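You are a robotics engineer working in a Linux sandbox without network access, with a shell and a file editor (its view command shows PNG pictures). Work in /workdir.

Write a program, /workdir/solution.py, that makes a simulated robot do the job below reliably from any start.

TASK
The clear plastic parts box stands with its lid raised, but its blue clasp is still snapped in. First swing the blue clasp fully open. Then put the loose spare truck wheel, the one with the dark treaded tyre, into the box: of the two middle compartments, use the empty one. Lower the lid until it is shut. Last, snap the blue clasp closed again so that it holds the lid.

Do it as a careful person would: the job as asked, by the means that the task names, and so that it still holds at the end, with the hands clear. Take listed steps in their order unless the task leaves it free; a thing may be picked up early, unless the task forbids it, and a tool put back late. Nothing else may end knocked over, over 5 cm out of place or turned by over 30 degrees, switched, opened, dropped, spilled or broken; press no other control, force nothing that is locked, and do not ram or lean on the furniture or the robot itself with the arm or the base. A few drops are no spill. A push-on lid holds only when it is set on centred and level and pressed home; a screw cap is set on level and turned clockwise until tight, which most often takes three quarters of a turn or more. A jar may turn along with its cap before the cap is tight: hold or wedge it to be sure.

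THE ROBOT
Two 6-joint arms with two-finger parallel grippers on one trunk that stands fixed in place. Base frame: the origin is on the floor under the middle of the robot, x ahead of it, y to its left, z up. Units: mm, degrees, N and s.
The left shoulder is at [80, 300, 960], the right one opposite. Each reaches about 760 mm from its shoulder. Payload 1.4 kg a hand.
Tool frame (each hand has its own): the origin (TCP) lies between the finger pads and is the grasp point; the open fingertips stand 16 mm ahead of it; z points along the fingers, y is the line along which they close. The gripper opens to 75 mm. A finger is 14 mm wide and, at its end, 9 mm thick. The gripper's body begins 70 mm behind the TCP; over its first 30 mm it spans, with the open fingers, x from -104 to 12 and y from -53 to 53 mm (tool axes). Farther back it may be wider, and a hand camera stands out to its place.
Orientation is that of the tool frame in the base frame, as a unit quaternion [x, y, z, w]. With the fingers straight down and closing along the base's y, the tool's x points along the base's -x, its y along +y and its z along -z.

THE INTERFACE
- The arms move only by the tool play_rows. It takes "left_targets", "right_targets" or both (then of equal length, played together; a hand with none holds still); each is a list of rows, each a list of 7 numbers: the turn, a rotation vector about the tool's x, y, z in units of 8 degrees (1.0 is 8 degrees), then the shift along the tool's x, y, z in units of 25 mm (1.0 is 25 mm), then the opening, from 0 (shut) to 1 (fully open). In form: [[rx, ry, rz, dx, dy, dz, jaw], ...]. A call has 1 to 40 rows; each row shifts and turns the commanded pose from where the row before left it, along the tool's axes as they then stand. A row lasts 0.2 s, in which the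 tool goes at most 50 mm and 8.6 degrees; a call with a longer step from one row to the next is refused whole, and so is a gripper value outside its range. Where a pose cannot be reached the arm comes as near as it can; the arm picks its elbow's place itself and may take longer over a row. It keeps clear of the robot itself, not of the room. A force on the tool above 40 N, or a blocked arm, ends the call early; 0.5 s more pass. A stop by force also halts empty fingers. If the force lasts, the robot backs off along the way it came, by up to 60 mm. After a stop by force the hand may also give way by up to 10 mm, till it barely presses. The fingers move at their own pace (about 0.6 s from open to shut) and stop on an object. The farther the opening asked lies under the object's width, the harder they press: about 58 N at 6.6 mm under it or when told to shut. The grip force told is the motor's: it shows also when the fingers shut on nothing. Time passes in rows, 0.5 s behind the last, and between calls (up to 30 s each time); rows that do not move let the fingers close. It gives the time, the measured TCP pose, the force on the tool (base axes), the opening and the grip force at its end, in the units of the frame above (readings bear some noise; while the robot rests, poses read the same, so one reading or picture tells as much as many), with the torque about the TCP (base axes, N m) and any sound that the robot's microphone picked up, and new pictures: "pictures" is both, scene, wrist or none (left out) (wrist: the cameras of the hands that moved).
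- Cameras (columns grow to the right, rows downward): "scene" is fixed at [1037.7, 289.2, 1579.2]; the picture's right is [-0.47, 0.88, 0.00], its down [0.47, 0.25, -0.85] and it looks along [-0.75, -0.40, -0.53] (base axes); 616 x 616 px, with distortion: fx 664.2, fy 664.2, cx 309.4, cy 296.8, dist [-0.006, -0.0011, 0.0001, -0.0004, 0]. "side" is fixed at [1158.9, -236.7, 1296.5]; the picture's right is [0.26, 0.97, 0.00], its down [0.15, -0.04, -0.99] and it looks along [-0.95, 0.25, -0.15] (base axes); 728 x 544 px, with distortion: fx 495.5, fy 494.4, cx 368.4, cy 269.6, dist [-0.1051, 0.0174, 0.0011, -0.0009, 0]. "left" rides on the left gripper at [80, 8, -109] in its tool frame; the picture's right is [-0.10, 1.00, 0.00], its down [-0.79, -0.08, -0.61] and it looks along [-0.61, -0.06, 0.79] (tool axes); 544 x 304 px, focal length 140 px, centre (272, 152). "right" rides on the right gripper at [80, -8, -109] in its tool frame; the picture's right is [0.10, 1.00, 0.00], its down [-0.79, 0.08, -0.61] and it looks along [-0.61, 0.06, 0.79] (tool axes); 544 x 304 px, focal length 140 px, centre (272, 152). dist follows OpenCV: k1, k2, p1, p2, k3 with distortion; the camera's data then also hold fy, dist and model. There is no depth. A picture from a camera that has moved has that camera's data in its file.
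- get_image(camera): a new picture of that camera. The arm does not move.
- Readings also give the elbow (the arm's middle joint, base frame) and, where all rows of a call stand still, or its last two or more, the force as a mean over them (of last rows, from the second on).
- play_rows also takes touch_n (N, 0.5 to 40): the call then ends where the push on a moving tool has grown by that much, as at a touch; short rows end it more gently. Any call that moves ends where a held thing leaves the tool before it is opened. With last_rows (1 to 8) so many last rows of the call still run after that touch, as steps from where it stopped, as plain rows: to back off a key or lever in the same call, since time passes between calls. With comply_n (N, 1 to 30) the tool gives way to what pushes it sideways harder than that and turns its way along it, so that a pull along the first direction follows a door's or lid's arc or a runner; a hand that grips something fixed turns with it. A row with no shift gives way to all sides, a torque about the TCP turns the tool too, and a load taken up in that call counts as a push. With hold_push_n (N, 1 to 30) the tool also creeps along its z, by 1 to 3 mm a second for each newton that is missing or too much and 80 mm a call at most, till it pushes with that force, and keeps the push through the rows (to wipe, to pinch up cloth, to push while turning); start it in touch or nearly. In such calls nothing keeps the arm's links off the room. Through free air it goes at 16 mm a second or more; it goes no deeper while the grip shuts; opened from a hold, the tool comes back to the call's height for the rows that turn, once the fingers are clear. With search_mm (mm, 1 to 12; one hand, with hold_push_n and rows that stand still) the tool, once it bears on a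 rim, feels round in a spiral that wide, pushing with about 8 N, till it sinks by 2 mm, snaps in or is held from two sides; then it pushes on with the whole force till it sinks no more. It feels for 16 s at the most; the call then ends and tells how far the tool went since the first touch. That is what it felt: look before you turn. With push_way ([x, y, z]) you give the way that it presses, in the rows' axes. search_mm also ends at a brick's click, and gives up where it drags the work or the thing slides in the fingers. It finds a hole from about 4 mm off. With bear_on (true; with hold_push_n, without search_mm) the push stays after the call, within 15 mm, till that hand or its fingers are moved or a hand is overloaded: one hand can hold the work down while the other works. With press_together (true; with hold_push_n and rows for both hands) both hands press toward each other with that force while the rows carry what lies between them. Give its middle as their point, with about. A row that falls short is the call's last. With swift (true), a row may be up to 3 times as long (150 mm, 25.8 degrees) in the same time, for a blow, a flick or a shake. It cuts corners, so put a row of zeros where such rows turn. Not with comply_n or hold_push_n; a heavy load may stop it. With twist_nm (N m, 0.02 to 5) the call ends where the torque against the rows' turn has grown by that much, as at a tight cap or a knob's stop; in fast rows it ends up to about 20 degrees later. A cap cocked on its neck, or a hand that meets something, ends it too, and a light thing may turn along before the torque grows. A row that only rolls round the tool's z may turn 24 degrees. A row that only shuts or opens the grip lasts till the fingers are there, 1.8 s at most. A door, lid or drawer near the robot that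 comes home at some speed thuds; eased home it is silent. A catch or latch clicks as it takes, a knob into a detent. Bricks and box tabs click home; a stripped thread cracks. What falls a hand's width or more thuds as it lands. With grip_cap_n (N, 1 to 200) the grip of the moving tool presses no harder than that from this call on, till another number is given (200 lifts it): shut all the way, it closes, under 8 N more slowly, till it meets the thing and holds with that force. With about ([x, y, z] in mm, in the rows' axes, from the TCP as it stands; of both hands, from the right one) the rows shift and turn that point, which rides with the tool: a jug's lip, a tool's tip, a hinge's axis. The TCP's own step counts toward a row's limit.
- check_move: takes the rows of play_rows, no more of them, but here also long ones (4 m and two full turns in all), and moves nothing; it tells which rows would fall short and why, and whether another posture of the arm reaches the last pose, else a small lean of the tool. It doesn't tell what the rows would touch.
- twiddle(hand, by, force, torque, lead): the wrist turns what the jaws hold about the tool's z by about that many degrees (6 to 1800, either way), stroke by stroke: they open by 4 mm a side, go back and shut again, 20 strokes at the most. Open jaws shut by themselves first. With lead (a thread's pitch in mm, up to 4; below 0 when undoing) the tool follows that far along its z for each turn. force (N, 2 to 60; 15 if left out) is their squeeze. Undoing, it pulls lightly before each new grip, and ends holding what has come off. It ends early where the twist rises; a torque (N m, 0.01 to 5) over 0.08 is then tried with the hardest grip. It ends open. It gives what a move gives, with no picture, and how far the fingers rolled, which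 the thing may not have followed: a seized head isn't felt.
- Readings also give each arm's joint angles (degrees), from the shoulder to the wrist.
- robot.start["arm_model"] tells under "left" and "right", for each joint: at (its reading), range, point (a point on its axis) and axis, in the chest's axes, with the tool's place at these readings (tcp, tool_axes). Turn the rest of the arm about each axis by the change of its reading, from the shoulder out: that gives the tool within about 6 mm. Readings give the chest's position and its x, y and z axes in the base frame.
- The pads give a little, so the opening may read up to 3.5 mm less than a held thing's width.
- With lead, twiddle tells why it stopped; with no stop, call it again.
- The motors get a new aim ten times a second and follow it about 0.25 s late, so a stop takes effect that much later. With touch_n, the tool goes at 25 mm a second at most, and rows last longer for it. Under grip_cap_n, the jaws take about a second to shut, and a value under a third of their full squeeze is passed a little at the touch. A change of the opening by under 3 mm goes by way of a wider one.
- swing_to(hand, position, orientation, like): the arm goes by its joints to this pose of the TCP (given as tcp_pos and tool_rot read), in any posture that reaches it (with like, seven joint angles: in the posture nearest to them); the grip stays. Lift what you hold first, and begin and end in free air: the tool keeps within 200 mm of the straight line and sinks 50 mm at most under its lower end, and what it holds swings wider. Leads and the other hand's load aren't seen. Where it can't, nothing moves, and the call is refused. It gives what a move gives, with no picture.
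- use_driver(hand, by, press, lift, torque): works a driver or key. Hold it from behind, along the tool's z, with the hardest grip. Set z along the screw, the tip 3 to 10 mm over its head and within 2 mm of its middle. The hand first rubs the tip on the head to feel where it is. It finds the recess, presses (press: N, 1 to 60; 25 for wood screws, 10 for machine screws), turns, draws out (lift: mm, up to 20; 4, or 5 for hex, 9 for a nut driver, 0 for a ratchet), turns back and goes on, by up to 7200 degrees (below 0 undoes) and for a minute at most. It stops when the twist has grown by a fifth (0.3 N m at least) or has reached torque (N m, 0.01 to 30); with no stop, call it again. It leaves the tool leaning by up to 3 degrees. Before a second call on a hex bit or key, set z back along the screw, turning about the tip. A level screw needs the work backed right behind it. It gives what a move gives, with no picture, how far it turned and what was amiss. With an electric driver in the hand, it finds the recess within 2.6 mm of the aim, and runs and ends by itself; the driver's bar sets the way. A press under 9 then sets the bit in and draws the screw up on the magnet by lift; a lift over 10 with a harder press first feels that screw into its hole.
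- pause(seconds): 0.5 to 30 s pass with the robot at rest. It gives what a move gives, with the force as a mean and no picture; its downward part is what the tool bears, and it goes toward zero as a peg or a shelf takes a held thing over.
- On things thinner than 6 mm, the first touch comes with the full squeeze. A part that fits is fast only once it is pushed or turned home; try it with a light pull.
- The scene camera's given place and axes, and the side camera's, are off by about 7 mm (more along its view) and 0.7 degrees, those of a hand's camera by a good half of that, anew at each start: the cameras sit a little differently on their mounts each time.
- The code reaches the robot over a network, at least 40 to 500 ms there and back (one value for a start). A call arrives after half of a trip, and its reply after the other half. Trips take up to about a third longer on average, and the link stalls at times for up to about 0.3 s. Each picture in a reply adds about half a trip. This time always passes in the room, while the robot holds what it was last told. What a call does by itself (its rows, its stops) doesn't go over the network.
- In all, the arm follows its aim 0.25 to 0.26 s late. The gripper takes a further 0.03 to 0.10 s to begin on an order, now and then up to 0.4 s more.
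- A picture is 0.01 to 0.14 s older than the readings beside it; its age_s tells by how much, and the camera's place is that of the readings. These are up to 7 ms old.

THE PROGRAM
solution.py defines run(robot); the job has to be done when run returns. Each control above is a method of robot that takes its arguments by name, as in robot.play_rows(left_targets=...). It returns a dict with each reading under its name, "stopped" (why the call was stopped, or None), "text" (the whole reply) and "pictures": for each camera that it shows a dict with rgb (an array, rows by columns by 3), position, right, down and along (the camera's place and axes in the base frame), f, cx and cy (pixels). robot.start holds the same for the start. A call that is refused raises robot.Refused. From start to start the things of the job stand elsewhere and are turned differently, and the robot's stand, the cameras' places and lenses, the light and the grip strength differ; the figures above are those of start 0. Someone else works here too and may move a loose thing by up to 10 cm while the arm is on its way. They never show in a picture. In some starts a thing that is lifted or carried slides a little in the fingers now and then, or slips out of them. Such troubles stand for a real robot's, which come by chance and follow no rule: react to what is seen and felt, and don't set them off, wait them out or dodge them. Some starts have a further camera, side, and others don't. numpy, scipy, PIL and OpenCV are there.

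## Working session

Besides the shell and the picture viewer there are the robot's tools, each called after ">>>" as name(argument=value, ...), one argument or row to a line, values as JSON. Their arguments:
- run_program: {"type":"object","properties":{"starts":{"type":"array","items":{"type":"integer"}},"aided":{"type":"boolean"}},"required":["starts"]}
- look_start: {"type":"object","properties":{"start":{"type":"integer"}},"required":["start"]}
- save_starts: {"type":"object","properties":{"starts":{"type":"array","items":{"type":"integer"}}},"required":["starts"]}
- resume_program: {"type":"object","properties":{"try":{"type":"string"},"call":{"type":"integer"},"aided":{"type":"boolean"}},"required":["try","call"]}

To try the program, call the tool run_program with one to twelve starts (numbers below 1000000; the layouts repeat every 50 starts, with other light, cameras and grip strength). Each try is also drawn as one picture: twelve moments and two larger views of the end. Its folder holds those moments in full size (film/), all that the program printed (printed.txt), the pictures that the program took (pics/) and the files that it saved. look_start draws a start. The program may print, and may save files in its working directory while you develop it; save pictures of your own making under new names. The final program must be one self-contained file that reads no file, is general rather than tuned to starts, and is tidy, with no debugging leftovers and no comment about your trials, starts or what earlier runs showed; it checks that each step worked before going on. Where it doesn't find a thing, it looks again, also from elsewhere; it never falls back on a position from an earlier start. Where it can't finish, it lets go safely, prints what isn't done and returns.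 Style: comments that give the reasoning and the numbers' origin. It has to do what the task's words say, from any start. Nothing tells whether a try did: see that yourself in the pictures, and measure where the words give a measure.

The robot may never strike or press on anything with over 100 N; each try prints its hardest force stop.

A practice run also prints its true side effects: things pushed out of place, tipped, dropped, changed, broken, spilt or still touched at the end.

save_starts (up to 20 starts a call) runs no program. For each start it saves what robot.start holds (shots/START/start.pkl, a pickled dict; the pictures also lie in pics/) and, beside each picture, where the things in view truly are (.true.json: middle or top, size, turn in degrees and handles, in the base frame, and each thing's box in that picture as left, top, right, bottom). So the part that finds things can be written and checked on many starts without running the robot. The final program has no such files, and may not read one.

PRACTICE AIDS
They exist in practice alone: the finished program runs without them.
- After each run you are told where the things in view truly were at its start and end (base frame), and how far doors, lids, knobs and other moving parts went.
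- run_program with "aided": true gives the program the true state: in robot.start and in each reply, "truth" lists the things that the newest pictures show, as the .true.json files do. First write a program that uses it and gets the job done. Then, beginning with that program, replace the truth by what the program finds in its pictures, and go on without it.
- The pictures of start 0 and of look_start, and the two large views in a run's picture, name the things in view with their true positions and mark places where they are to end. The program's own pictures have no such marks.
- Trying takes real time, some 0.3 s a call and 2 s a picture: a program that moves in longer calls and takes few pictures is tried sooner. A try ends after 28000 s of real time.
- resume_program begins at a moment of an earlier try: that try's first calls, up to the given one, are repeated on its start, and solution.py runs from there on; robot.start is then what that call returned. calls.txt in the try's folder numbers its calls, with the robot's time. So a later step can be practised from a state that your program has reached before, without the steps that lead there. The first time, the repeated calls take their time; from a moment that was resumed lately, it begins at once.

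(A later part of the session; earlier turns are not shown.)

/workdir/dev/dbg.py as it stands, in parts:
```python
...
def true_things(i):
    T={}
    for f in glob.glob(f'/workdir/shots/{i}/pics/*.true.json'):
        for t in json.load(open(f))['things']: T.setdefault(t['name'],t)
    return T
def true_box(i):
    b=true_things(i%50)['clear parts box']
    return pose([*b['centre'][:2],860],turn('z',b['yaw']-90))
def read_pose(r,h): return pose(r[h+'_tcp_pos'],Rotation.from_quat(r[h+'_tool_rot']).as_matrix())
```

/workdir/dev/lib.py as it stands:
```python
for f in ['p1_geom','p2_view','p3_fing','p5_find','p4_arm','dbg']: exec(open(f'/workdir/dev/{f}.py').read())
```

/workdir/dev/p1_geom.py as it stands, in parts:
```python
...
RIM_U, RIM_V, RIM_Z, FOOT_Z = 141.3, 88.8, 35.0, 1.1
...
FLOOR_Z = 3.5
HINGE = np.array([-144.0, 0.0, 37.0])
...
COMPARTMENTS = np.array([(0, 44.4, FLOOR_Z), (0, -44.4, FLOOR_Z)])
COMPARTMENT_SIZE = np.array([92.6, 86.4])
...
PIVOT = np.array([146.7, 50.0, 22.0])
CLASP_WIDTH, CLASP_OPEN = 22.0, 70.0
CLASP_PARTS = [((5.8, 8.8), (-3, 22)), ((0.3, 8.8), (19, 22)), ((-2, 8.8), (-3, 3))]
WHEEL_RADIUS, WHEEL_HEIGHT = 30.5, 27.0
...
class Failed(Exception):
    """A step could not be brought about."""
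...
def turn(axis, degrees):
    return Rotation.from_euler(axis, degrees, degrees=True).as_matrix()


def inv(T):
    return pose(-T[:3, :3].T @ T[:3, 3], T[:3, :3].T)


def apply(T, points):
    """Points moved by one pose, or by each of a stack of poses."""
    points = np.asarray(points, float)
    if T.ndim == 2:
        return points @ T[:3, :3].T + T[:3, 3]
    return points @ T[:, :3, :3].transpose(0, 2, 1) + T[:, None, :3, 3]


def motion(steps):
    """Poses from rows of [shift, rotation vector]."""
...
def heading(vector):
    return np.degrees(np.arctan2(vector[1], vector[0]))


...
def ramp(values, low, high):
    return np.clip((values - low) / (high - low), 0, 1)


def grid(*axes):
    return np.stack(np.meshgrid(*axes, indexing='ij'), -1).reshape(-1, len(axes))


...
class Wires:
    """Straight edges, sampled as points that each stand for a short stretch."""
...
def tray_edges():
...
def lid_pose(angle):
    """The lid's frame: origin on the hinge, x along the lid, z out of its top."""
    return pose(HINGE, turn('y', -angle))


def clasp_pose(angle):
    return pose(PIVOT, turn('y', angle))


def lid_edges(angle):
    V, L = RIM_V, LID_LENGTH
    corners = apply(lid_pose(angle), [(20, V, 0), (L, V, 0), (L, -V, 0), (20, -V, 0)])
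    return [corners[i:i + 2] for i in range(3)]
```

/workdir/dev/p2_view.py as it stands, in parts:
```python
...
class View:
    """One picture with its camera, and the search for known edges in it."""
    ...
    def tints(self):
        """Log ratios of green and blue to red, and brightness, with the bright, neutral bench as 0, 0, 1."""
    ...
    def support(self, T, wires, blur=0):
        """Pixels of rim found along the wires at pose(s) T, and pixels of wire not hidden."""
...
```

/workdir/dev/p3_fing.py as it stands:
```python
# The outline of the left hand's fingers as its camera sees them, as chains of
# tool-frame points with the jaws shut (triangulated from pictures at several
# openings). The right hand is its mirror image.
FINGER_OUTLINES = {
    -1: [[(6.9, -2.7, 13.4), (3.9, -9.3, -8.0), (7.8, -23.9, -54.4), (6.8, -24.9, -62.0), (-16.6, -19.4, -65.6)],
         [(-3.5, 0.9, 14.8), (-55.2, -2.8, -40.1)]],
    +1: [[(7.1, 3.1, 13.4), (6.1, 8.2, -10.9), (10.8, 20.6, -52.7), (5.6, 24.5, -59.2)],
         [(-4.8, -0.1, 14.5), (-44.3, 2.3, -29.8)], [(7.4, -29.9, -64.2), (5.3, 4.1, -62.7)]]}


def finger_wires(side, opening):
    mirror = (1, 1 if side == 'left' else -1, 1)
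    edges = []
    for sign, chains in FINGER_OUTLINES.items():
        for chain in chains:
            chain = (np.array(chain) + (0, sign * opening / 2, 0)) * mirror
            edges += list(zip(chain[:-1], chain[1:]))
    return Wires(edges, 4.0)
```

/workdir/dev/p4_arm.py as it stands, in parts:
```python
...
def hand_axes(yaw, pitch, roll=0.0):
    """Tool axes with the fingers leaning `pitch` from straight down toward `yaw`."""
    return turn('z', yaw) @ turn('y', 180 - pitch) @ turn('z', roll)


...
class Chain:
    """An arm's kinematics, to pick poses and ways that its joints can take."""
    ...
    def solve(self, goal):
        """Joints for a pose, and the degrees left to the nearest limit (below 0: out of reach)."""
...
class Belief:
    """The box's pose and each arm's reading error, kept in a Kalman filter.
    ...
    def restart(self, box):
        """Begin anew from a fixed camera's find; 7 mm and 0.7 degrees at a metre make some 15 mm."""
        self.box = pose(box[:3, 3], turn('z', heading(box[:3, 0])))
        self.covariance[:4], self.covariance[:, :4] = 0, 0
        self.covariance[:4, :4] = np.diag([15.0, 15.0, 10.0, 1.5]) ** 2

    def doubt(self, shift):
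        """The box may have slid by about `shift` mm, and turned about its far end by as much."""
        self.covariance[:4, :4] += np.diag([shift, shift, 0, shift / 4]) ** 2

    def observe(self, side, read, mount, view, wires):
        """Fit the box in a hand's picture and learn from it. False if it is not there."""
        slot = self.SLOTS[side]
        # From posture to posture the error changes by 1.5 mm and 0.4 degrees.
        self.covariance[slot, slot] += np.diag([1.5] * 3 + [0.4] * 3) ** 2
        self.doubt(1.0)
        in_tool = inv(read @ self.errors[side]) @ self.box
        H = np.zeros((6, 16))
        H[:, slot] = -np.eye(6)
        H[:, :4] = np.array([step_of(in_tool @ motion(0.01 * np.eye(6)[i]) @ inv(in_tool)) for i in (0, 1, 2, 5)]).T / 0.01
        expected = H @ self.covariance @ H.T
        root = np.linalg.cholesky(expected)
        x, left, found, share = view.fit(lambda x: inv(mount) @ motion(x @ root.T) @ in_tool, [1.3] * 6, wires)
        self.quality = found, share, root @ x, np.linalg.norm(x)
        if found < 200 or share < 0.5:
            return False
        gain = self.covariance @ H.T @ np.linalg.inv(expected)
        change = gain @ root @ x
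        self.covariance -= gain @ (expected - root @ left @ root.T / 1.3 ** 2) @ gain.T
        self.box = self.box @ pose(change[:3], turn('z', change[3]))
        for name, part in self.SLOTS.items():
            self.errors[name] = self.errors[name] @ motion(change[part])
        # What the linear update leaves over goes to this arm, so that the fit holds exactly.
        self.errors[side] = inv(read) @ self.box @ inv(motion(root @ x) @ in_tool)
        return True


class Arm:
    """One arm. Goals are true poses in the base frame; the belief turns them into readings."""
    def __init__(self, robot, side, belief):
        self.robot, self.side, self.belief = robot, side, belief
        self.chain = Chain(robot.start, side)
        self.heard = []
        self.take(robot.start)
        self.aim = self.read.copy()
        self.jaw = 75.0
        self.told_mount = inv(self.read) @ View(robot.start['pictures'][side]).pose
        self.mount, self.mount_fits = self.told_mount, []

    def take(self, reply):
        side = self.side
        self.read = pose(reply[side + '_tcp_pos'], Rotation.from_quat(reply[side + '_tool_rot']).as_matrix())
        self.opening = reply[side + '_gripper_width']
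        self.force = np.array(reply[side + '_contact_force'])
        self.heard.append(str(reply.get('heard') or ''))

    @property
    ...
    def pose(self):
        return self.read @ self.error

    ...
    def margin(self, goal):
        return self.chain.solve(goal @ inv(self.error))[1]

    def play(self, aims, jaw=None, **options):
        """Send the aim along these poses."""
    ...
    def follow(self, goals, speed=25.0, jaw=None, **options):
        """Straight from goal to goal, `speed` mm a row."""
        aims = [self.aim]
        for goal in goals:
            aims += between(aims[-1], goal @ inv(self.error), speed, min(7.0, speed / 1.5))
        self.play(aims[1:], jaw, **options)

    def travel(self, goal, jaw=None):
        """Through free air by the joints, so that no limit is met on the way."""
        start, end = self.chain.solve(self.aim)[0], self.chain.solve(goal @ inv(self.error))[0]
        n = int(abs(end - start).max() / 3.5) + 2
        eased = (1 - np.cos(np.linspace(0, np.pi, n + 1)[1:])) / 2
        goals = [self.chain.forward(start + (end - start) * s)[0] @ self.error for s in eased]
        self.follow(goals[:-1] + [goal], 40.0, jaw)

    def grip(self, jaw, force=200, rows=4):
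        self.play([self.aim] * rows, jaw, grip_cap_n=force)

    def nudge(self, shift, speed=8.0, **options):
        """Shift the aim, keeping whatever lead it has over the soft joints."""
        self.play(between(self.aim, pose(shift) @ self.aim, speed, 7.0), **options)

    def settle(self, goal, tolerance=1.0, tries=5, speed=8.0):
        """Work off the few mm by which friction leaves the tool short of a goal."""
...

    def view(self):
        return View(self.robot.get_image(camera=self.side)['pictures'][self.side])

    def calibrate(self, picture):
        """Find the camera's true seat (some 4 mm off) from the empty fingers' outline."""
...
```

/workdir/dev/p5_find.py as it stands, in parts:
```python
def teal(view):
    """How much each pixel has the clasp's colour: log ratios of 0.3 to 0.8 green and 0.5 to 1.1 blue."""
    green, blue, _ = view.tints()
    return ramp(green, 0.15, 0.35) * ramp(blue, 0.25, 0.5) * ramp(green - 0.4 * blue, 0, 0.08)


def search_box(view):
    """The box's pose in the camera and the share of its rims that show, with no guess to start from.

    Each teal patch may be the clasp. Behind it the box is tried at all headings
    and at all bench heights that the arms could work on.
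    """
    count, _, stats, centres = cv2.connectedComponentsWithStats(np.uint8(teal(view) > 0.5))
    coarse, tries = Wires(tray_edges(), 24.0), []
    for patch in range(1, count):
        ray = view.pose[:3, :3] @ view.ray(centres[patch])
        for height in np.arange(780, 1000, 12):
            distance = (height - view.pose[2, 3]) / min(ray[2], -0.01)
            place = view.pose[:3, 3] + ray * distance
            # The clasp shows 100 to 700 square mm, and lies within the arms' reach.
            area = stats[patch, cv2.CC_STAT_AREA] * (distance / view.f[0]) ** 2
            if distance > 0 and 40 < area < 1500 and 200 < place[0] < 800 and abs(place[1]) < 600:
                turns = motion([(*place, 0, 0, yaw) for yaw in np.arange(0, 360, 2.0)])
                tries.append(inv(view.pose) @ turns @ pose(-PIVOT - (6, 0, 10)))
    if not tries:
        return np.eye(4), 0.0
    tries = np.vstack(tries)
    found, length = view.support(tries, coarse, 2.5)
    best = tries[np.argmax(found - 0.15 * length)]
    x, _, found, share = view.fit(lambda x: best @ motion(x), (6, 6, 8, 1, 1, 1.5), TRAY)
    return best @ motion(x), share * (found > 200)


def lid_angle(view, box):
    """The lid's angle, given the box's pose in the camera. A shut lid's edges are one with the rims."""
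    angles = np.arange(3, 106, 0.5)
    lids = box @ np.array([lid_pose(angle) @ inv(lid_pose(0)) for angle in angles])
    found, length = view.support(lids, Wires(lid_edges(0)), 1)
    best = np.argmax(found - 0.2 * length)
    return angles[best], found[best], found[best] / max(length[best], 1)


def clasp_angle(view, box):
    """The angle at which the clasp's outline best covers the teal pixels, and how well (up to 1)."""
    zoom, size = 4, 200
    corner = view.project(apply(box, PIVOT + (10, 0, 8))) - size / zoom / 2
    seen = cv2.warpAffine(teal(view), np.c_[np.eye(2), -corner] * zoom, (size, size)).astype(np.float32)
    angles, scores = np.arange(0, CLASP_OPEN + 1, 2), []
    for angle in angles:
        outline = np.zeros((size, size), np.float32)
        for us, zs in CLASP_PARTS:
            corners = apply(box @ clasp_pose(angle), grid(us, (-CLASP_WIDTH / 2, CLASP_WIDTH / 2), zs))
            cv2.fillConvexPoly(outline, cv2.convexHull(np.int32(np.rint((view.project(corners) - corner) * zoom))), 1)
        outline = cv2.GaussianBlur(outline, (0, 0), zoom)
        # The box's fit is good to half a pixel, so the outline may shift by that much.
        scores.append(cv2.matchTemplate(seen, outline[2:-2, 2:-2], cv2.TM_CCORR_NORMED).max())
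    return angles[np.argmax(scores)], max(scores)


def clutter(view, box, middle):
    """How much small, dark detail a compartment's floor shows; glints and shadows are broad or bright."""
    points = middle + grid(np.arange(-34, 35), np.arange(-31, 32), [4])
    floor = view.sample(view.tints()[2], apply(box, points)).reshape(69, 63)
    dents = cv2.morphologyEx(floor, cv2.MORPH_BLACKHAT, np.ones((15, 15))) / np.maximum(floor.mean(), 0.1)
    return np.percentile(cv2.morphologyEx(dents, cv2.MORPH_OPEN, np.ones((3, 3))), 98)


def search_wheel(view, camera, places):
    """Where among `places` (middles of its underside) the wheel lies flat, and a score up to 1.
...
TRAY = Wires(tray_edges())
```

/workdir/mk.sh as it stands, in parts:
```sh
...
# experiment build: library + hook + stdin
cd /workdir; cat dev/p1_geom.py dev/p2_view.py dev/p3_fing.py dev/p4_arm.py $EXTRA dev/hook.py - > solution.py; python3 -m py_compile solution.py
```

```bash
cd /workdir; python3 - <<'E'
s=open('dev/p1_geom.py').read()
s=s.replace("((0.3, 8.8), (19, 22))","((1.8, 8.8), (19, 22))")
open('dev/p1_geom.py','w').write(s)
s=open('dev/p5_find.py').read()
a=s.index('def teal(view)');b=s.index('def search_box')
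s=s[:a]+s[b:]
s=s.replace('''    count, _, stats, centres = cv2.connectedComponentsWithStats(np.uint8(teal(view) > 0.5))
''','''    green, blue, _ = view.tints()
    # The clasp's log ratios are 0.3 to 0.8 in green and 0.5 to 1.1 in blue; pure blue things have less green.
    teal = (green > 0.25) & (blue > 0.38) & (green > 0.4 * blue + 0.04)
    count, _, stats, centres = cv2.connectedComponentsWithStats(np.uint8(teal))
''')
s=s.replace("seen = cv2.warpAffine(teal(view), np.c_[np.eye(2), -corner] * zoom, (size, size)).astype(np.float32)","bluish = np.float32(ramp(view.tints()[1], 0.05, 0.35))\n    seen = cv2.warpAffine(bluish, np.c_[np.eye(2), -corner] * zoom, (size, size))").replace("covers the teal pixels","covers the bluish pixels")
a=s.index('def lid_angle');b=s.index('def clasp_angle')
s=s[:a]+'''def lid_angle(sights, low=2.5, high=105):
    """The lid's angle from pairs of a view and the box in it, and the pixels of edge that speak for it.

    A shut lid's edges are one with the rims, so the search starts above that.
    """
    angles = np.arange(max(low, 2.5), high, 0.5)
    lids = np.array([lid_pose(angle) @ inv(lid_pose(0)) for angle in angles])
    found, length = np.sum([view.support(box @ lids, Wires(lid_edges(0)), 1) for view, box in sights], 0)
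    # Chance lines cover up to a tenth of any wire.
    best = np.argmax(found - 0.1 * length)
    return angles[best], found[best] - 0.1 * length[best]


'''+s[b:]
open('dev/p5_find.py','w').write(s)
s=open('dev/p4_arm.py').read()
s=s.replace('''        # From posture to posture the error changes by 1.5 mm and 0.4 degrees.
        self.covariance[slot, slot] += np.diag([1.5] * 3 + [0.4] * 3) ** 2
        self.doubt(1.0)
''','')
s=s.replace('''    def observe(self''','''    def shift_posture(self, side, degrees):
        """The error changes with the posture: by some 3 mm and 0.8 degrees where the joints turn by 50."""
        slot, change = self.SLOTS[side], min(1 + degrees / 25, 5)
        self.covariance[slot, slot] += np.diag([change] * 3 + [change / 4] * 3) ** 2

    def observe(self''')
open('dev/p4_arm.py','w').write(s)
E
cat > dev/p6_plan.py <<'E'
# ---------------------------------------------------------------- planning

# In tool axes: the middle of the fingertips, their corner on the side away
# from the camera, and the spot between the pads that meets the tyre.
TIP, TIP_CORNER, GRASP = np.array([(1, 0, 14.0), (-5, 0, 14.5), (1, 0, 10.5)])
CAMERA, CAMERA_RADIUS = np.array([80.0, 0, -109]), 24.0
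# The jaws let the wheel go 3 mm a side wider than it is.
RELEASE_JAW = 2 * WHEEL_RADIUS + 6
# The wheel's middle while it is carried: its underside is then 22 mm over the rims.
CARRY_Z = 72.0
# Degrees kept from the joints' limits, since the readings are that much off.
JOINT_MARGIN = 3


def holding(point, yaw, pitch, spot=GRASP):
    """The tool's pose that puts a spot of the fingers on a point."""
    return pose(point, hand_axes(yaw, pitch)) @ pose(-spot)


def hand_points(jaw):
    """The fingers' outer edges and the front of the gripper's body, in tool axes."""
    edges = [[(7, 3, 14.5), (7, 9, -9.5)], [(7, 9, -9.5), (9, 24, -55)], [(-5, 2, 14.5), (-55, 3, -40)]]
    finger = np.vstack([Wires(edges, 5.0).points, np.array(edges)[:, 0]]) + (0, jaw / 2, 0)
    return np.vstack([finger, finger * (1, -1, 1), grid((-104, -45, 12), (-53, 0, 53), (-70, -100))])


def clearance(tools, jaw, lid):
    """For tool poses in the box frame: the least gap from the hand to walls, clasp, lid and bench."""
    points = apply(tools, np.vstack([hand_points(jaw), CAMERA]))

    def gap(points, low, high):
        return np.linalg.norm(np.maximum(np.maximum(low - points, points - high), 0), axis=-1)

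    gaps = [gap(points, np.minimum(*edge) - (1.2, 1.2, 36), np.maximum(*edge) + 1.2)
            for edge in tray_edges() if edge[0][2] > FOOT_Z]
    gaps.append(gap(points, PIVOT - (4, 11, 8), PIVOT + (24, 11, 22)))
    gaps.append(gap(points @ lid_pose(lid)[:3, :3] - HINGE @ lid_pose(lid)[:3, :3], np.array([0, -90, -2]), (295, 90, 2)))
    gaps = np.minimum(np.min(gaps, 0), points[..., 2] + 1)
    gaps[:, -1] -= CAMERA_RADIUS
    return gaps.min(1)


def fork(angle, radius, depth, slant, jaw=26.0):
    """The tool's pose, in the box frame, with the lid's side edge lying on the lower finger.

    The fingers point across the box and dip by `slant` toward the lid's
    underside. The lower tip is `depth` mm in from the edge.
    """
    tip = (radius, 90 - depth, -1.2 - depth * np.tan(np.radians(slant)))
    return lid_pose(angle) @ pose(tip, hand_axes(-90, 90 - slant, -90)) @ pose((0, -jaw / 2, -15))


E
cat > dev/p7_job.py <<'E'
# ----------------------------------------------------------------- the job

class Job:
    """The four steps. Each first looks how things stand, so it can be taken up again after a mishap."""

    def __init__(self, robot):
        self.robot = robot
        self.belief = Belief()
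        self.left, self.right = self.arms = [Arm(robot, side, self.belief) for side in ('left', 'right')]
        self.working = list(self.arms)
        self.sights = []
        self.lid = 85.0
        self.compartment = None

    # -- places

    def at(self, point, yaw, pitch):
        return self.belief.box @ pose(point, hand_axes(yaw, pitch))

    def in_box(self, arm):
        return inv(self.belief.box) @ arm.pose

    def reaches(self, arm, *tools):
        return all(arm.margin(self.belief.box @ tool) > JOINT_MARGIN for tool in tools)

    def gate(self):
        """Where the right hand enters and leaves: on the robot's side, clear of the raised lid, with the box in view."""
        return self.at((0, 190, 170), -95, 40)

    def park(self, arm):
        """Up and out to the arm's own side, short of the bench, where the other arm and the cameras are free of it."""
        if arm not in self.working:
            return
        out = 1 if arm is self.left else -1
        if arm is self.right and self.belief.box is not None and np.linalg.norm(self.in_box(arm)[:2, 3]) < 400 \
                and self.in_box(arm)[1, 3] < 170:
            arm.travel(self.gate())
        if arm.pose[2, 3] < 950:
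            arm.follow([pose((0, 0, 60)) @ arm.pose])
        arm.travel(pose((280, 430 * out, 1030), hand_axes(30 * out, 25)), 75)
        self.working.remove(arm)

    def call(self, arm):
        """Make this arm the one that works."""
        self.park(self.left if arm is self.right else self.right)
        if arm not in self.working:
            self.working.append(arm)

    # -- looking

    def fixed_views(self):
        names = [name for name in ('scene', 'side') if name in self.robot.start['pictures']]
        return [View(self.robot.get_image(camera=name)['pictures'][name]) for name in names]

    def look(self, arm, goal=None):
        """Go to a pose and locate the box from there. Gives the view, and the box's pose in it."""
        if goal is not None:
            arm.travel(goal)
        view = arm.view()
        self.belief.shift_posture(arm.side, arm.turned_since_look())
        # The box is light: a touch shifts it by some mm, and someone may have moved it by 10 cm.
        for shift in (1.5, 12, 45):
            self.belief.doubt(shift)
            if self.belief.observe(arm.side, arm.read, arm.mount, view, TRAY):
                return view, inv(arm.camera) @ self.belief.box
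        raise Failed(f'the {arm.side} hand does not see the box')

    def find_box(self):
        """Find the box afresh with the fixed cameras or, failing them, with a hand's."""
        for arm in self.arms:
            self.park(arm)
        found = [(view, *search_box(view)) for view in self.fixed_views()]
        for arm in self.arms:
            if max(share for *_, share in found) < 0.5:
                self.call(arm)
                out = 1 if arm is self.left else -1
                arm.travel(pose((330, 170 * out, 1120), hand_axes(-25 * out, 45)))
                view = arm.view()
                found.append((view, *search_box(view)))
        view, box, share = max(found, key=lambda find: find[2])
        if share < 0.5:
            raise Failed('the box is not to be seen')
        self.belief.restart(view.pose @ box)
        self.sights = [(view, box) for view, box, share in found if share >= 0.5]
        return self.sights

    # -- the clasp

    def clasp_lean(self):
        """The least pitch at which the left arm reaches the clasp. Under 20 degrees the fingers' slope meets the rim."""
        for pitch in range(20, 42, 3):
            if self.reaches(self.left, holding((153, 50, 31), 180, pitch, TIP), pose((185, 50, 100), hand_axes(180, pitch))):
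                return pitch
        raise Failed('the clasp is out of reach')

    def look_at_clasp(self, pitch):
        """The clasp's angle, seen from above it with the hand leaning as it will in the next move."""
        self.sight = self.look(self.left, self.at((185, 50, 94 + pitch / 3), 180, pitch))
        angle, match = clasp_angle(*self.sight)
        if match < 0.8:
            raise Failed('the clasp is not to be made out')
        return angle

    def swing_clasp(self, angle, by, pitch, height):
        """Pinch the clasp's sides, `height` mm up its plate, and turn the hand about its pivot.

        A pinch passes on a torque alone, so the loose box stays put. Beyond the
        clasp's stop the hand turns about its fingertips, and the pads slip.
        """
        arm, box = self.left, self.belief.box
        pinch = box @ holding(apply(clasp_pose(angle), (7, 0, height)), 180, pitch, TIP)
        arm.follow([pinch @ pose((0, 0, -25))], 15, jaw=42)
        arm.follow([pinch @ pose((0, 0, -4))], 6)
        arm.settle(pinch)
        # The snap needs the firmer hold.
        arm.grip(0, 15 if angle < 15 else 8, 6)
        if abs(arm.opening - CLASP_WIDTH) < 5:
            free = min(by, CLASP_OPEN - angle)
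            aims = [arm.aim]
            for centre, degrees in ((PIVOT, free), (apply(clasp_pose(CLASP_OPEN), (7, 0, height)), by - free)):
                # The aim keeps its lead over the soft joints; only the true fingertips go round the pivot.
                start, axis = aims[-1] @ arm.error, box @ pose(centre + (inv(box) @ arm.aim @ arm.error - inv(box) @ arm.pose)[:3, 3])
                aims += [axis @ pose(rotation=turn('y', a)) @ inv(axis) @ start @ inv(arm.error)
                         for a in np.linspace(0, degrees, int(np.ceil(abs(degrees) / 3.5)) + 1)[1:]]
            arm.play(aims[1:])
        arm.grip(42)
        arm.nudge(-25 * arm.pose[:3, 2])
        arm.follow([pose((0, 0, 30)) @ arm.pose], 15, jaw=75)
        self.belief.doubt(3)

    def open_clasp(self):
        self.call(self.left)
        lean, at_stop = self.clasp_lean(), False
        for _ in range(6):
            angle = self.look_at_clasp(lean)
            # The picture gives the angle to 4 degrees; a last stroke 8 beyond the stop makes sure.
            if at_stop and angle >= CLASP_OPEN - 6:
                self.sights.append(self.sight)
                return
            # Past a pitch of 58 the hand's camera would dip below the bench.
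            by = min(58 - lean, CLASP_OPEN + 10 - angle)
            self.swing_clasp(angle, by, lean, 10)
            at_stop = angle + by >= CLASP_OPEN + 6
        raise Failed('the clasp does not open')

    def push_clasp(self, angle):
        """Push the plate home with the shut fingertips; the lid's lip leaves no room for a pinch there.

        At a pitch of 48 the fingers' slope stands upright. The tips follow the
        plate's arc, so that they do not rub, and stop at the click.
        """
        arm = self.left

        def against(angle, gap):
            return self.belief.box @ holding(apply(clasp_pose(angle), (8.8, 0, 14)) + (gap, 0, 0), 180, 48, TIP_CORNER)

        arm.follow([pose((0, 0, 25)) @ against(angle, 22)], 15, jaw=0)
        arm.follow([against(angle, 14)], 8)
        arm.settle(against(angle, 14), 2)
        arm.heard.clear()
        steps = [(angle, 6)] + [(a, a / 15) for a in np.arange(angle - 6, 3, -7)] + [(0, 0), (0, -2.5), (0, -5)]
        for step in steps:
            arm.settle(against(*step), 1, 3, 2)
            if any('click' in sound for sound in arm.heard):
                break
        arm.nudge(self.belief.box[:3, :3] @ (25, 0, 15))
        arm.follow([pose((0, 0, 20)) @ arm.pose], 15, jaw=75)
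        self.belief.doubt(3)
        return any('click' in sound for sound in arm.heard)

    def snap_clasp(self):
        self.call(self.left)
        lean, pushes, clicked = self.clasp_lean(), 0, False
        for _ in range(7):
            angle = self.look_at_clasp(lean)
            # The snap pulls the clasp in from 8 degrees, so it rests either at 0 or well outside.
            if angle <= 4 and (clicked or pushes > 1) or angle <= 6 and clicked:
                return
            if angle > 46:
                # From there on the fingertips get under the plate.
                by = min(angle - 38, 58 - lean)
                self.look_at_clasp(lean + by)
                self.swing_clasp(angle, -by, lean + by, 17)
            else:
                self.look_at_clasp(48)
                clicked = self.push_clasp(angle)
                pushes += 1
        raise Failed('the clasp does not snap in')

    # -- the wheel

    def ways_in(self, arm, point, pitch, jaw):
        """Headings at which an arm can hold the wheel's middle at a point, the nearest to its own plane first."""
        radial = heading(point - apply(inv(self.belief.box), arm.chain.base))
        for yaw in radial + np.array([0, 15, -15, 30, -30, 45, -45, 60, -60, 75, -75]):
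            low, high = holding(point, yaw, pitch), holding((*point[:2], CARRY_Z + 10), yaw, pitch)
            if clearance(np.array([low, high]), jaw, self.lid).min() > 3 and self.reaches(arm, low, high):
                yield yaw

    def ways_down(self, arm):
        """Ways to set the wheel into its compartment, as (cost, yaw, pitch, point), the cheapest first.

        The fingers have most room on the diagonal. Where 5 mm are not to be had,
        the wheel is let go a little higher.
        """
        offsets = grid(np.arange(-10, 11, 2.5), np.arange(-7.5, 8, 2.5), np.arange(4, 20, 3.0))
        points = self.compartment + offsets + (0, 0, WHEEL_HEIGHT / 2)
        room = (COMPARTMENT_SIZE / 2 - WHEEL_RADIUS - abs(offsets[:, :2])).min(1)
        radial, ways = heading(self.compartment - apply(inv(self.belief.box), arm.chain.base)), []
        for swerve, pitch in grid(np.arange(-45, 46, 15), np.arange(10, 46, 5)):
            yaw = radial + swerve
            if not self.reaches(arm, holding(points[0], yaw, pitch), holding((*self.compartment[:2], CARRY_Z + 10), yaw, pitch)):
                continue
            tools = motion(np.c_[points, 0 * points]) @ holding((0, 0, 0), yaw, pitch)
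            gaps = np.minimum(clearance(tools, RELEASE_JAW, self.lid), room)
            costs = offsets[:, 2] - 4 * np.minimum(gaps, 7) + 0.15 * pitch + 0.03 * abs(swerve) + 100 * (gaps < 5)
            if gaps[costs.argmin()] >= 5:
                ways.append((costs.min(), yaw, pitch, points[costs.argmin()]))
        return sorted(ways, key=lambda way: way[0])

    def plan_carry(self, wheel):
        """Arm, pitch, heading at the wheel, and heading and point where it is set down.

        The pitch is the same at both ends, so the wheel stays level. If no arm
        reaches both the wheel and the compartment, one arm first puts it in
        front of the box for the other.
        """
        middle, plans = wheel + (0, 0, WHEEL_HEIGHT / 2), []
        for arm in self.arms:
            for cost, yaw, pitch, point in self.ways_down(arm):
                start = next(self.ways_in(arm, middle, pitch, 75), None)
                if start is not None:
                    plans.append((cost, arm, pitch, start, yaw, point))
                    break
        if plans:
            return min(plans, key=lambda plan: plan[0])[1:]
        relay = np.array([200, -55, WHEEL_HEIGHT / 2 + 2])
        if np.linalg.norm(relay - middle) > 20:
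            for pitch in range(10, 51, 5):
                for arm in self.arms:
                    start, yaw = (next(self.ways_in(arm, point, pitch, 75), None) for point in (middle, relay))
                    if start is not None and yaw is not None:
                        return arm, pitch, start, yaw, relay
        raise Failed('the wheel is out of reach')

    def wheel_near(self, arm, view, guess, reach):
        """The wheel's place, in the box frame, as a hand sees it within `reach` of a guess; or None."""
        steps = np.arange(-reach, reach + 1, 5)
        places = grid(steps + guess[0], steps + guess[1], [0])
        places[:, 2] = FLOOR_Z * (abs(places[:, :2]) < (RIM_U, RIM_V)).all(1)
        place, score = search_wheel(view, inv(self.belief.box) @ arm.camera, places)
        self.last_score = score
        return place if score > 0.4 else None

    def find_wheel(self):
        """The wheel's place from the fixed cameras or, failing them, from a hand's camera high over the bench."""
        for arm in self.arms:
            self.park(arm)
        places = apply(inv(self.belief.box), grid(np.arange(330, 850, 6), np.arange(-450, 600, 6), [self.belief.box[2, 3]]))
        place, score = max((search_wheel(view, inv(self.belief.box) @ view.pose, places) for view in self.fixed_views()),
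                           key=lambda find: find[1])
        for point in ((250, -60, 190), (100, 0, 190)):
            if score < 0.55:
                self.call(self.left)
                view, _ = self.look(self.left, self.at(point, 200, 45))
                place, score = search_wheel(view, inv(self.belief.box) @ self.left.camera, places)
        if score < 0.5:
            raise Failed('the wheel is not to be seen')
        return place

    def is_stowed(self, wheel):
        return (abs(wheel - self.compartment)[:2] < COMPARTMENT_SIZE / 2 - WHEEL_RADIUS + 4).all()

    def pick_wheel(self, arm, wheel, yaw, pitch):
        """Take hold of the wheel and lift it. Gives None then, or else its new place if it has been moved."""
        def above(height):
            return self.belief.box @ holding((*wheel[:2], height), yaw, pitch)

        arm.travel(above(CARRY_Z + 10), 75)
        for height in (CARRY_Z + 10, wheel[2] + WHEEL_HEIGHT + 25):
            arm.follow([above(height)], 15)
            seen = self.wheel_near(arm, arm.view(), wheel, 120)
            if seen is None:
                raise Failed('the wheel is gone')
            if np.linalg.norm(seen - wheel) > 30:
                return seen
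            wheel = seen
        arm.settle(above(wheel[2] + WHEEL_HEIGHT + 15), 1.5, 3)
        grasp = above(wheel[2] + WHEEL_HEIGHT / 2)
        arm.nudge((0, 0, grasp[2, 3] + 5 - arm.pose[2, 3]), 5)
        arm.settle(grasp, 1.5, 3)
        arm.grip(0, 35, 6)
        if not self.has_wheel(arm):
            raise Failed('the fingers missed the wheel')
        arm.follow([above(CARRY_Z + 4)], 10)
        return None

    @staticmethod
    def has_wheel(arm):
        return abs(arm.opening - 2 * WHEEL_RADIUS + 2) < 7

    def set_wheel_down(self, arm, yaw, pitch, point):
        def goal(height):
            return self.belief.box @ holding((*point[:2], height), yaw, pitch)

        arm.follow([goal(CARRY_Z + 4)], 18)
        if abs(point[0]) < RIM_U:
            self.look(arm)
        arm.settle(goal(CARRY_Z - 8), 1.5, 4)
        if not self.has_wheel(arm):
            raise Failed('the wheel slipped out')
        arm.nudge((0, 0, goal(point[2] + 6)[2, 3] - arm.pose[2, 3]), 5)
        arm.settle(goal(point[2]), 1.5, 3)
        arm.grip(RELEASE_JAW)
        arm.nudge((0, 0, 30), 6)
        arm.follow([goal(CARRY_Z + 10)], 12, jaw=75)
        self.belief.doubt(3)

    def stow_wheel(self):
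        if self.compartment is None:
            self.compartment = min(COMPARTMENTS, key=lambda middle: sum(clutter(*sight, middle) for sight in self.sights))
            self.lid = lid_angle(self.sights, 50)[0]
        wheel = self.find_wheel()
        for _ in range(6):
            arm, pitch, start, yaw, point = self.plan_carry(wheel)
            if arm not in self.working:
                # Each arm learns its own error, and the bench's height, at the box.
                self.call(arm)
                self.look(arm, self.gate() if arm is self.right else self.at((185, 30, 110), 185, max(pitch, 30)))
            moved = self.pick_wheel(arm, wheel, start, pitch)
            if moved is not None:
                wheel = moved
                continue
            self.set_wheel_down(arm, yaw, pitch, point)
            view = self.look(arm)[0] if abs(point[0]) < RIM_U else arm.view()
            wheel = self.wheel_near(arm, view, point, 120)
            if wheel is None:
                raise Failed('the wheel does not lie where it was put')
            if self.is_stowed(wheel):
                return
        raise Failed('the wheel does not get into its compartment')

    # -- the lid

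    def lower_lid(self):
        """Take the lid's side edge loosely between the fingers and let it ride down on the lower one.

        A firm grip would drag the light box after every error of the arm.
        """
        arm = self.right
        self.call(arm)
        if self.in_box(arm)[1, 3] < 100:
            arm.travel(self.gate())
        self.look(arm, self.gate())
        angle = self.lid
        radius = next((r for r in range(260, 170, -10) if self.reaches(arm, fork(angle, r, 30, 25))), None)
        if radius is None:
            raise Failed('the lid is out of reach')
        arm.travel(self.belief.box @ fork(angle, radius, 22, 25) @ pose((0, 6, -75)), 75)
        angle, evidence = lid_angle([(arm.view(), inv(arm.camera) @ self.belief.box)], angle - 10, angle + 10)
        self.last_score = angle, evidence
        if evidence < 15:
            raise Failed('the lid is not where it was')
        box = self.belief.box
        arm.follow([box @ fork(angle, radius, 22, 25) @ pose((0, 6, z)) for z in (-50, 0)], 10)
        arm.settle(box @ fork(angle, radius, 22, 25) @ pose((0, 5, 0)), 2, 3)
        arm.grip(26)
        # Lower down the fingers dip more, to keep the hand off the bench, and move out to the lid's end.
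        arm.follow([box @ fork(a, np.interp(a, (20, 60), (260, radius)), 22, np.interp(a, (20, 50), (40, 25)))
                    for a in np.linspace(angle, 14, 26)], 12)
        self.belief.doubt(4)
        self.last_score = lid_angle([self.look(arm)], 6, 22)

        def wedge(depth, height):
            return self.belief.box @ pose((116, 90 - depth, 36 + height), hand_axes(-90, 50, -90)) @ pose((0, -13, -15))

        # The lid is flush with the wall, so the finger has to leave before it is shut. The tip, 3 mm
        # thick, draws out 5 mm over the rim; the lid slides down it and drops that last bit.
        arm.follow([wedge(13, 16)], 4)
        arm.settle(wedge(13, 14), 1.5, 3, 3)
        self.look(arm)
        for depth, height in ((11, 10), (7, 6.5), (3, 5), (-1, 5), (-5, 5), (-10, 5)):
            arm.settle(wedge(depth, height), 1, 3, 2)
        arm.nudge(self.belief.box[:3, :3] @ (0, 30, 15))
        self.belief.doubt(3)
        self.last_score = lid_angle([self.look(arm, self.at((70, 125, 110), -90, 35))], 2.5, 30)
        self.lid = 0.0


def run(robot):
    job = Job(robot)
    for arm in job.arms:
        arm.calibrate(robot.start['pictures'][arm.side])
    job.find_box()
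    job.open_clasp()
    job.stow_wheel()
    job.lower_lid()
    job.snap_clasp()
    job.park(job.left)
E
python3 - <<'E'
s=open('/workdir/dev/p4_arm.py').read()
s=s.replace('''        self.force = np.array(reply[side + '_contact_force'])
''','''        self.force = np.array(reply[side + '_contact_force'])
        self.joints = np.array(reply[side + '_joint angles'])
''').replace('''        self.aim = self.read.copy()
        self.jaw = 75.0
''','''        self.aim = self.read.copy()
        self.jaw = 75.0
        self.joints_at_look = self.joints
''').replace('''    def view(self):''','''    def turned_since_look(self):
        before, self.joints_at_look = self.joints_at_look, self.joints
        return np.linalg.norm(self.joints - before)

    def view(self):''')
open('/workdir/dev/p4_arm.py','w').write(s)
E
cat > dev/hook2.py <<'E'


# ---- dev hook
import pickle, traceback
np.set_printoptions(precision=1, suppress=True, linewidth=200)
LOG=[];_F=open('dbg.txt','w');TR={};REC=[None]
def say(*a): print(*a,file=_F,flush=True)
class Rec:
    def __init__(s,robot):
        s._r=robot;s.start=robot.start;s.Refused=robot.Refused;LOG.append(dict(robot.start,call='start',n=0));s.n=0;REC[0]=s;s.note(robot.start)
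    def note(s,r):
        for x in r.get('truth',[]): TR[x['name']]=x
    def __getattr__(s,name):
        f=getattr(s._r,name)
        def g(**k):
            r=f(**k);s.n+=1;LOG.append(dict(r,call=name,args=k,n=s.n));s.note(r)
            ex={a:b for a,b in r.items() if not any(a.endswith(e) for e in('tcp_pos','tool_rot','contact_force','ft_torque','gripper_width','gripper_force','joint angles','elbow','mean force','z of')) and a not in('text','pictures','truth','time_s','chest position','chest axes','taken') and b}
            if ex: say('   !call',s.n,ex)
            return r
        return g
def state():
    if not TR: return ''
    g=lambda n,k:TR.get(n,{}).get(k);b=TR['clear parts box'];B=pose([*b['centre'][:2],860],turn('z',b['yaw']-90))
    w=g('spare truck wheel','centre')
    return '| c %s l %s box %s %s w %s'%(g('parts box clasp','now'),g('parts box lid','now'),b['centre'][:2],b['yaw'],w and apply(inv(B),w))
def short(x):
    if isinstance(x,Arm): return x.side[0].upper()
    if isinstance(x,(View,dict)): return '.'
    if isinstance(x,np.ndarray): return '.' if x.ndim>1 else str(x)
    if isinstance(x,(tuple,list)): return '('+' '.join(short(y) for y in x)+')'
    if isinstance(x,(float,np.floating)): return '%.3g'%x
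    return str(x)
def trace(owner,name,extra=None):
    f=owner[name] if isinstance(owner,dict) else getattr(owner,name)
    def g(*a,**k):
        try: r=f(*a,**k)
        except Exception as e: say(REC[0].n,name,'RAISED',repr(e)[:150]);raise
        say(REC[0].n,name,short([x for x in a if not isinstance(x,Job)]),'->',short(r),extra(*a) if extra else '')
        return r
    if isinstance(owner,dict): owner[name]=g
    else: setattr(owner,name,g)
def _look(j,arm,*a):
    q=j.belief.quality;LOG[-1]['belief']=(j.belief.box.copy(),arm.camera)
    return '%d %.2f n%.1f %s at %s %s'%(q[0],q[1],q[3],q[2][:3],j.in_box(arm)[:3,3],state())
def _near(j,arm,*a):
    LOG[-1]['belief']=(j.belief.box.copy(),arm.camera);return '%.2f %s'%(j.last_score,state())
trace(Job,'look',_look);trace(Job,'wheel_near',_near)
for n in ('plan_carry','find_wheel','swing_clasp','push_clasp','pick_wheel','set_wheel_down','open_clasp','stow_wheel','lower_lid','snap_clasp'): trace(Job,n)
trace(Arm,'grip',lambda a,*r:'w %.1f'%a.opening)
for n in ('lid_angle','clasp_angle','search_box'): trace(globals(),n)
_run=run
def run(robot):
    try: _run(Rec(robot))
    except Exception: say(traceback.format_exc());print('CRASH',traceback.format_exc()[-300:])
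    finally: pickle.dump(LOG,open('log.pkl','wb'))
E
cat > mk2.sh <<'E'
#!/bin/bash
# ./mk2.sh = with dev hook ; ./mk2.sh final = without
cd /workdir; H=dev/hook2.py; [ "$1" = final ] && H=
cat dev/p1_geom.py dev/p2_view.py dev/p3_fing.py dev/p5_find.py dev/p4_arm.py dev/p6_plan.py dev/p7_job.py $H > solution.py; python3 -m py_compile solution.py
E
chmod +x mk2.sh; ./mk2.sh
echo "for f in ['p1_geom','p2_view','p3_fing','p5_find','p4_arm','p6_plan','p7_job','dbg']: exec(open(f'/workdir/dev/{f}.py').read())" > dev/lib.py
cat > tmp/sim.py <<'E'
# kinematic dry run: checks reach and clearance of every commanded row
exec(open('dev/lib.py').read())
import sys,time
class Sim:
    Refused=KeyError
    def __init__(s,i):
        s.start=pickle.load(open(f'shots/{i}/start.pkl','rb'));s.r=dict(s.start);s.B=true_box(i);s.C={h:Chain(s.start,h) for h in('left','right')};s.log={}
    def play_rows(s,**k):
        h='left' if 'left_targets' in k else 'right';T=read_pose(s.r,h);Ts=[]
        for row in k[h+'_targets']:
            T=T@motion(np.r_[np.array(row[3:6])*25,np.array(row[:3])*8]);Ts.append(T)
        st=[f.name for f in traceback.extract_stack() if f.name in vars(Job) or f.name=='travel'];tag='.'.join(st[-2:])+h[0]
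        m=min(s.C[h].solve(t)[1] for t in Ts[::-2]);c=clearance(inv(s.B)@np.array(Ts),row[6]*75,s.job.lid).min()
        o=s.log.get(tag,(999,999));s.log[tag]=(min(o[0],m),min(o[1],c))
        s.r.update({h+'_tcp_pos':T[:3,3],h+'_tool_rot':Rotation.from_matrix(T[:3,:3]).as_quat(),'stopped':None,h+'_gripper_width':max(row[6]*75,s.held)})
        return s.r
import traceback
ALL={}
for i in map(int,sys.argv[1:]):
    s=Sim(i);j=s.job=Job(s);s.held=0;W=[apply(inv(s.B),true_things(i)['spare truck wheel']['centre'])*(1,1,0)];cl=[0]
    for a in j.arms: j.park(a)
    j.belief.restart(s.B);j.compartment=COMPARTMENTS[0];Arm.view=lambda a:None
    def look(arm,goal=None):
        if goal is not None: arm.travel(goal)
        return None,None
    j.look=look;lid_angle=lambda *a:(85,99);clasp_angle=lambda *a:(cl[0],1)
    def swing(a,by,*r): s.held=22;Job.swing_clasp(j,a,by,*r);s.held=0;cl[0]=min(70,a+by)
    def push(a): Job.push_clasp(j,a);cl[0]=0;return True
    j.swing_clasp=swing;j.push_clasp=push;j.has_wheel=lambda a:True
    j.wheel_near=lambda *a:W[0]
    def fw():
        for a in j.arms: j.park(a)
        return W[0]
    j.find_wheel=fw;plans=[]
    def down(arm,yaw,pitch,p): Job.set_wheel_down(j,arm,yaw,pitch,p);W[0]=p*(1,1,0);plans.append(f'{arm.side[0]} p{pitch} y{yaw:.0f} {p}')
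    j.set_wheel_down=down;t=time.time()
    try: j.open_clasp();j.stow_wheel();j.lower_lid();j.snap_clasp();j.park(j.left);res=''
    except Failed as e: res=str(e)
    print(i,s.B[:2,3],'lean',j.clasp_lean(),plans,res,round(time.time()-t))
    for k,v in s.log.items(): ALL.setdefault(k,[]).append((*v,i))
for k,v in ALL.items(): print(k,'margin %.0f (%d)'%min((a,c) for a,b,c in v),'clear %.0f (%d)'%min((b,c) for a,b,c in v))
E
python3 tmp/sim.py $(seq 0 24) > tmp/o1 2>&1 & python3 tmp/sim.py $(seq 25 49) > tmp/o2 2>&1; wait; cat tmp/o1; grep -v lean tmp/o2; grep lean tmp/o2 | grep -E "', '|\] [a-z]"
```

```text
0 [ 480. -141.] lean 20 ['r p45 y-57 [ 5.  39.4 30. ]']  9
1 [580. -95.] lean 20 ['l p45 y-148 [-7.5 41.9 36. ]']  8
2 [580. -33.] lean 20 ['l p40 y-128 [-5.  39.4 27. ]']  6
3 [580. -80.] lean 20 ['l p45 y-147 [-7.5 41.9 36. ]']  8
4 [514.   0.] lean 20 ['l p30 y-130 [-5.  39.4 21. ]']  9
5 [582.  50.] lean 20 ['l p30 y-121 [-5.  39.4 21. ]']  5
6 [ 480. -115.] lean 20 ['l p45 y-126 [-5.  39.4 30. ]']  10
7 [530. -81.] lean 20 ['l p40 y-135 [-7.5 39.4 30. ]']  12
8 [576. -50.] lean 20 ['l p45 y-130 [-7.5 39.4 30. ]']  7
9 [ 580. -150.] lean 20 ['l p45 y-151 [200.  -55.   15.5]', 'r p35 y-122 [-5.  39.4 24. ]']  14
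10 [ 530. -121.] lean 20 ['l p45 y-138 [-7.5 39.4 33. ]']  10
11 [ 530. -159.] lean 20 ['l p40 y-154 [200.  -55.   15.5]', 'r p25 y-122 [-2.5 39.4 24. ]']  14
12 [530. -51.] lean 20 ['l p35 y-133 [-7.5 39.4 27. ]']  10
13 [530.  70.] lean 20 ['l p35 y-122 [-5.  39.4 24. ]']  8
14 [530.  45.] lean 20 ['l p20 y-125 [-2.5 41.9 21. ]']  7
15 [480. -47.] lean 20 ['l p25 y-136 [-5.  41.9 24. ]']  10
16 [ 530. -195.] lean 20 ['r p35 y-126 [-5.  39.4 24. ]']  5
17 [580. -52.] lean 20 ['l p45 y-130 [-7.5 39.4 30. ]']  7
18 [530. -44.] lean 20 ['l p35 y-132 [-7.5 39.4 24. ]']  6
19 [580.  11.] lean 20 ['l p35 y-125 [-5.  39.4 24. ]']  3
20 [ 530. -174.] lean 20 ['r p35 y-124 [-5.  39.4 24. ]']  4
21 [ 480. -155.] lean 20 ['r p25 y-134 [-5.  41.9 24. ]']  3
22 [580. -56.] lean 20 ['l p45 y-130 [-7.5 39.4 30. ]']  4
23 [ 480. -128.] lean 20 ['r p30 y-131 [-5.  39.4 21. ]']  3
24 [ 480. -163.] lean 20 ['r p20 y-120 [-2.5 39.4 24. ]']  3
parkl margin 13 (6) clear 31 (24)
park.travell margin 5 (14) clear 38 (1)
parkr margin 15 (22) clear 20 (16)
park.travelr margin 15 (22) clear 22 (16)
look.travell margin 15 (9) clear 26 (3)
open_clasp.swing_claspl margin 18 (9) clear -6 (0)
look.travelr margin 19 (24) clear 40 (22)
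pick_wheel.travelr margin 7 (24) clear 43 (9)
stow_wheel.pick_wheelr margin 7 (24) clear 5 (9)
stow_wheel.set_wheel_downr margin 22 (24) clear 7 (9)
lower_lid.travelr margin -60 (24) clear 3 (7)
lower_lidr margin -22 (16) clear 0 (0)
snap_clasp.swing_claspl margin 14 (9) clear 0 (0)
snap_clasp.push_claspl margin 34 (15) clear 0 (0)
pick_wheel.travell margin 24 (9) clear 46 (22)
stow_wheel.pick_wheell margin 24 (9) clear 8 (9)
stow_wheel.set_wheel_downl margin -6 (1) clear 6 (5)
parkl margin 13 (37) clear 31 (48)
park.travell margin 7 (29) clear 33 (29)
parkr margin 15 (42) clear 20 (46)
park.travelr margin 15 (42) clear 22 (43)
look.travell margin 6 (36) clear 26 (34)
open_clasp.swing_claspl margin 13 (36) clear -6 (38)
pick_wheel.travell margin 15 (29) clear 47 (45)
stow_wheel.pick_wheell margin 15 (29) clear 8 (34)
stow_wheel.set_wheel_downl margin -5 (43) clear 6 (42)
look.travelr margin 21 (28) clear 40 (34)
pick_wheel.travelr margin 6 (25) clear 43 (48)
stow_wheel.pick_wheelr margin 6 (25) clear 4 (48)
stow_wheel.set_wheel_downr margin 17 (25) clear 6 (36)
lower_lid.travelr margin -39 (35) clear 3 (37)
lower_lidr margin 0 (35) clear 0 (25)
snap_clasp.swing_claspl margin -1 (36) clear 0 (25)
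snap_clasp.push_claspl margin 41 (31) clear 0 (25)
25 [ 530. -173.] lean 20 ['l p25 y-156 [200.  -55.   15.5]', 'r p20 y-124 [-2.5 39.4 21. ]']  15
26 [ 530. -163.] lean 20 ['r p45 y-122 [-5.  39.4 30. ]']  8
27 [ 530. -135.] lean 20 ['l p45 y-154 [-10.   41.9  36. ]']  11
28 [ 480. -147.] lean 20 ['r p45 y-58 [ 5.  39.4 30. ]']  8
29 [530.  88.] lean 20 ['l p15 y-136 [-2.5 44.4 24. ]']  6
30 [530. -97.] lean 20 ['l p45 y-136 [-7.5 39.4 33. ]']  11
31 [530.  28.] lean 20 ['l p30 y-126 [-5.  39.4 21. ]']  9
32 [580. -72.] lean 20 ['l p45 y-146 [-7.5 41.9 36. ]']  7
33 [580. -47.] lean 20 ['l p45 y-130 [-5.  39.4 30. ]']  7
34 [583. -50.] lean 20 ['l p45 y-130 [-5.  39.4 30. ]']  8
35 [ 530. -189.] lean 20 ['r p45 y-126 [-5.  39.4 30. ]']  6
36 [ 580. -169.] lean 20 ['l p25 y-152 [200.  -55.   15.5]', 'r p30 y-124 [-5.  39.4 21. ]']  12
37 [530. -88.] lean 20 ['l p40 y-136 [-7.5 39.4 30. ]']  9
38 [530. -84.] lean 20 ['l p40 y-135 [-7.5 39.4 30. ]']  9
39 [530. -58.] lean 20 ['l p35 y-133 [-7.5 39.4 27. ]']  10
40 [ 580. -183.] lean 23 ['l p25 y-154 [200.  -55.   15.5]', 'r p30 y-126 [-5.  39.4 21. ]']  12
41 [530. -13.] lean 20 ['l p35 y-130 [-5.  39.4 24. ]']  9
42 [580.  55.] lean 20 ['l p30 y-136 [-7.5 39.4 21. ]']  4
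43 [530. -93.] lean 20 ['l p40 y-136 [-7.5 39.4 30. ]']  6
44 [530.  71.] lean 20 ['l p20 y-122 [-2.5 39.4 24. ]']  4
45 [530. -24.] lean 20 ['l p30 y-131 [-5.  39.4 21. ]']  5
46 [ 530. -237.] lean 23 ['r p35 y-132 [-5.  39.4 24. ]'] the lid is out of reach 3
47 [562.   0.] lean 20 ['l p35 y-127 [-5.  39.4 24. ]']  5
48 [ 580. -121.] lean 20 ['l p25 y-148 [200.  -55.   15.5]', 'r p35 y-134 [-7.5 39.4 27. ]']  10
49 [580. -37.] lean 20 ['l p45 y-129 [-5.  39.4 30. ]']  4
```

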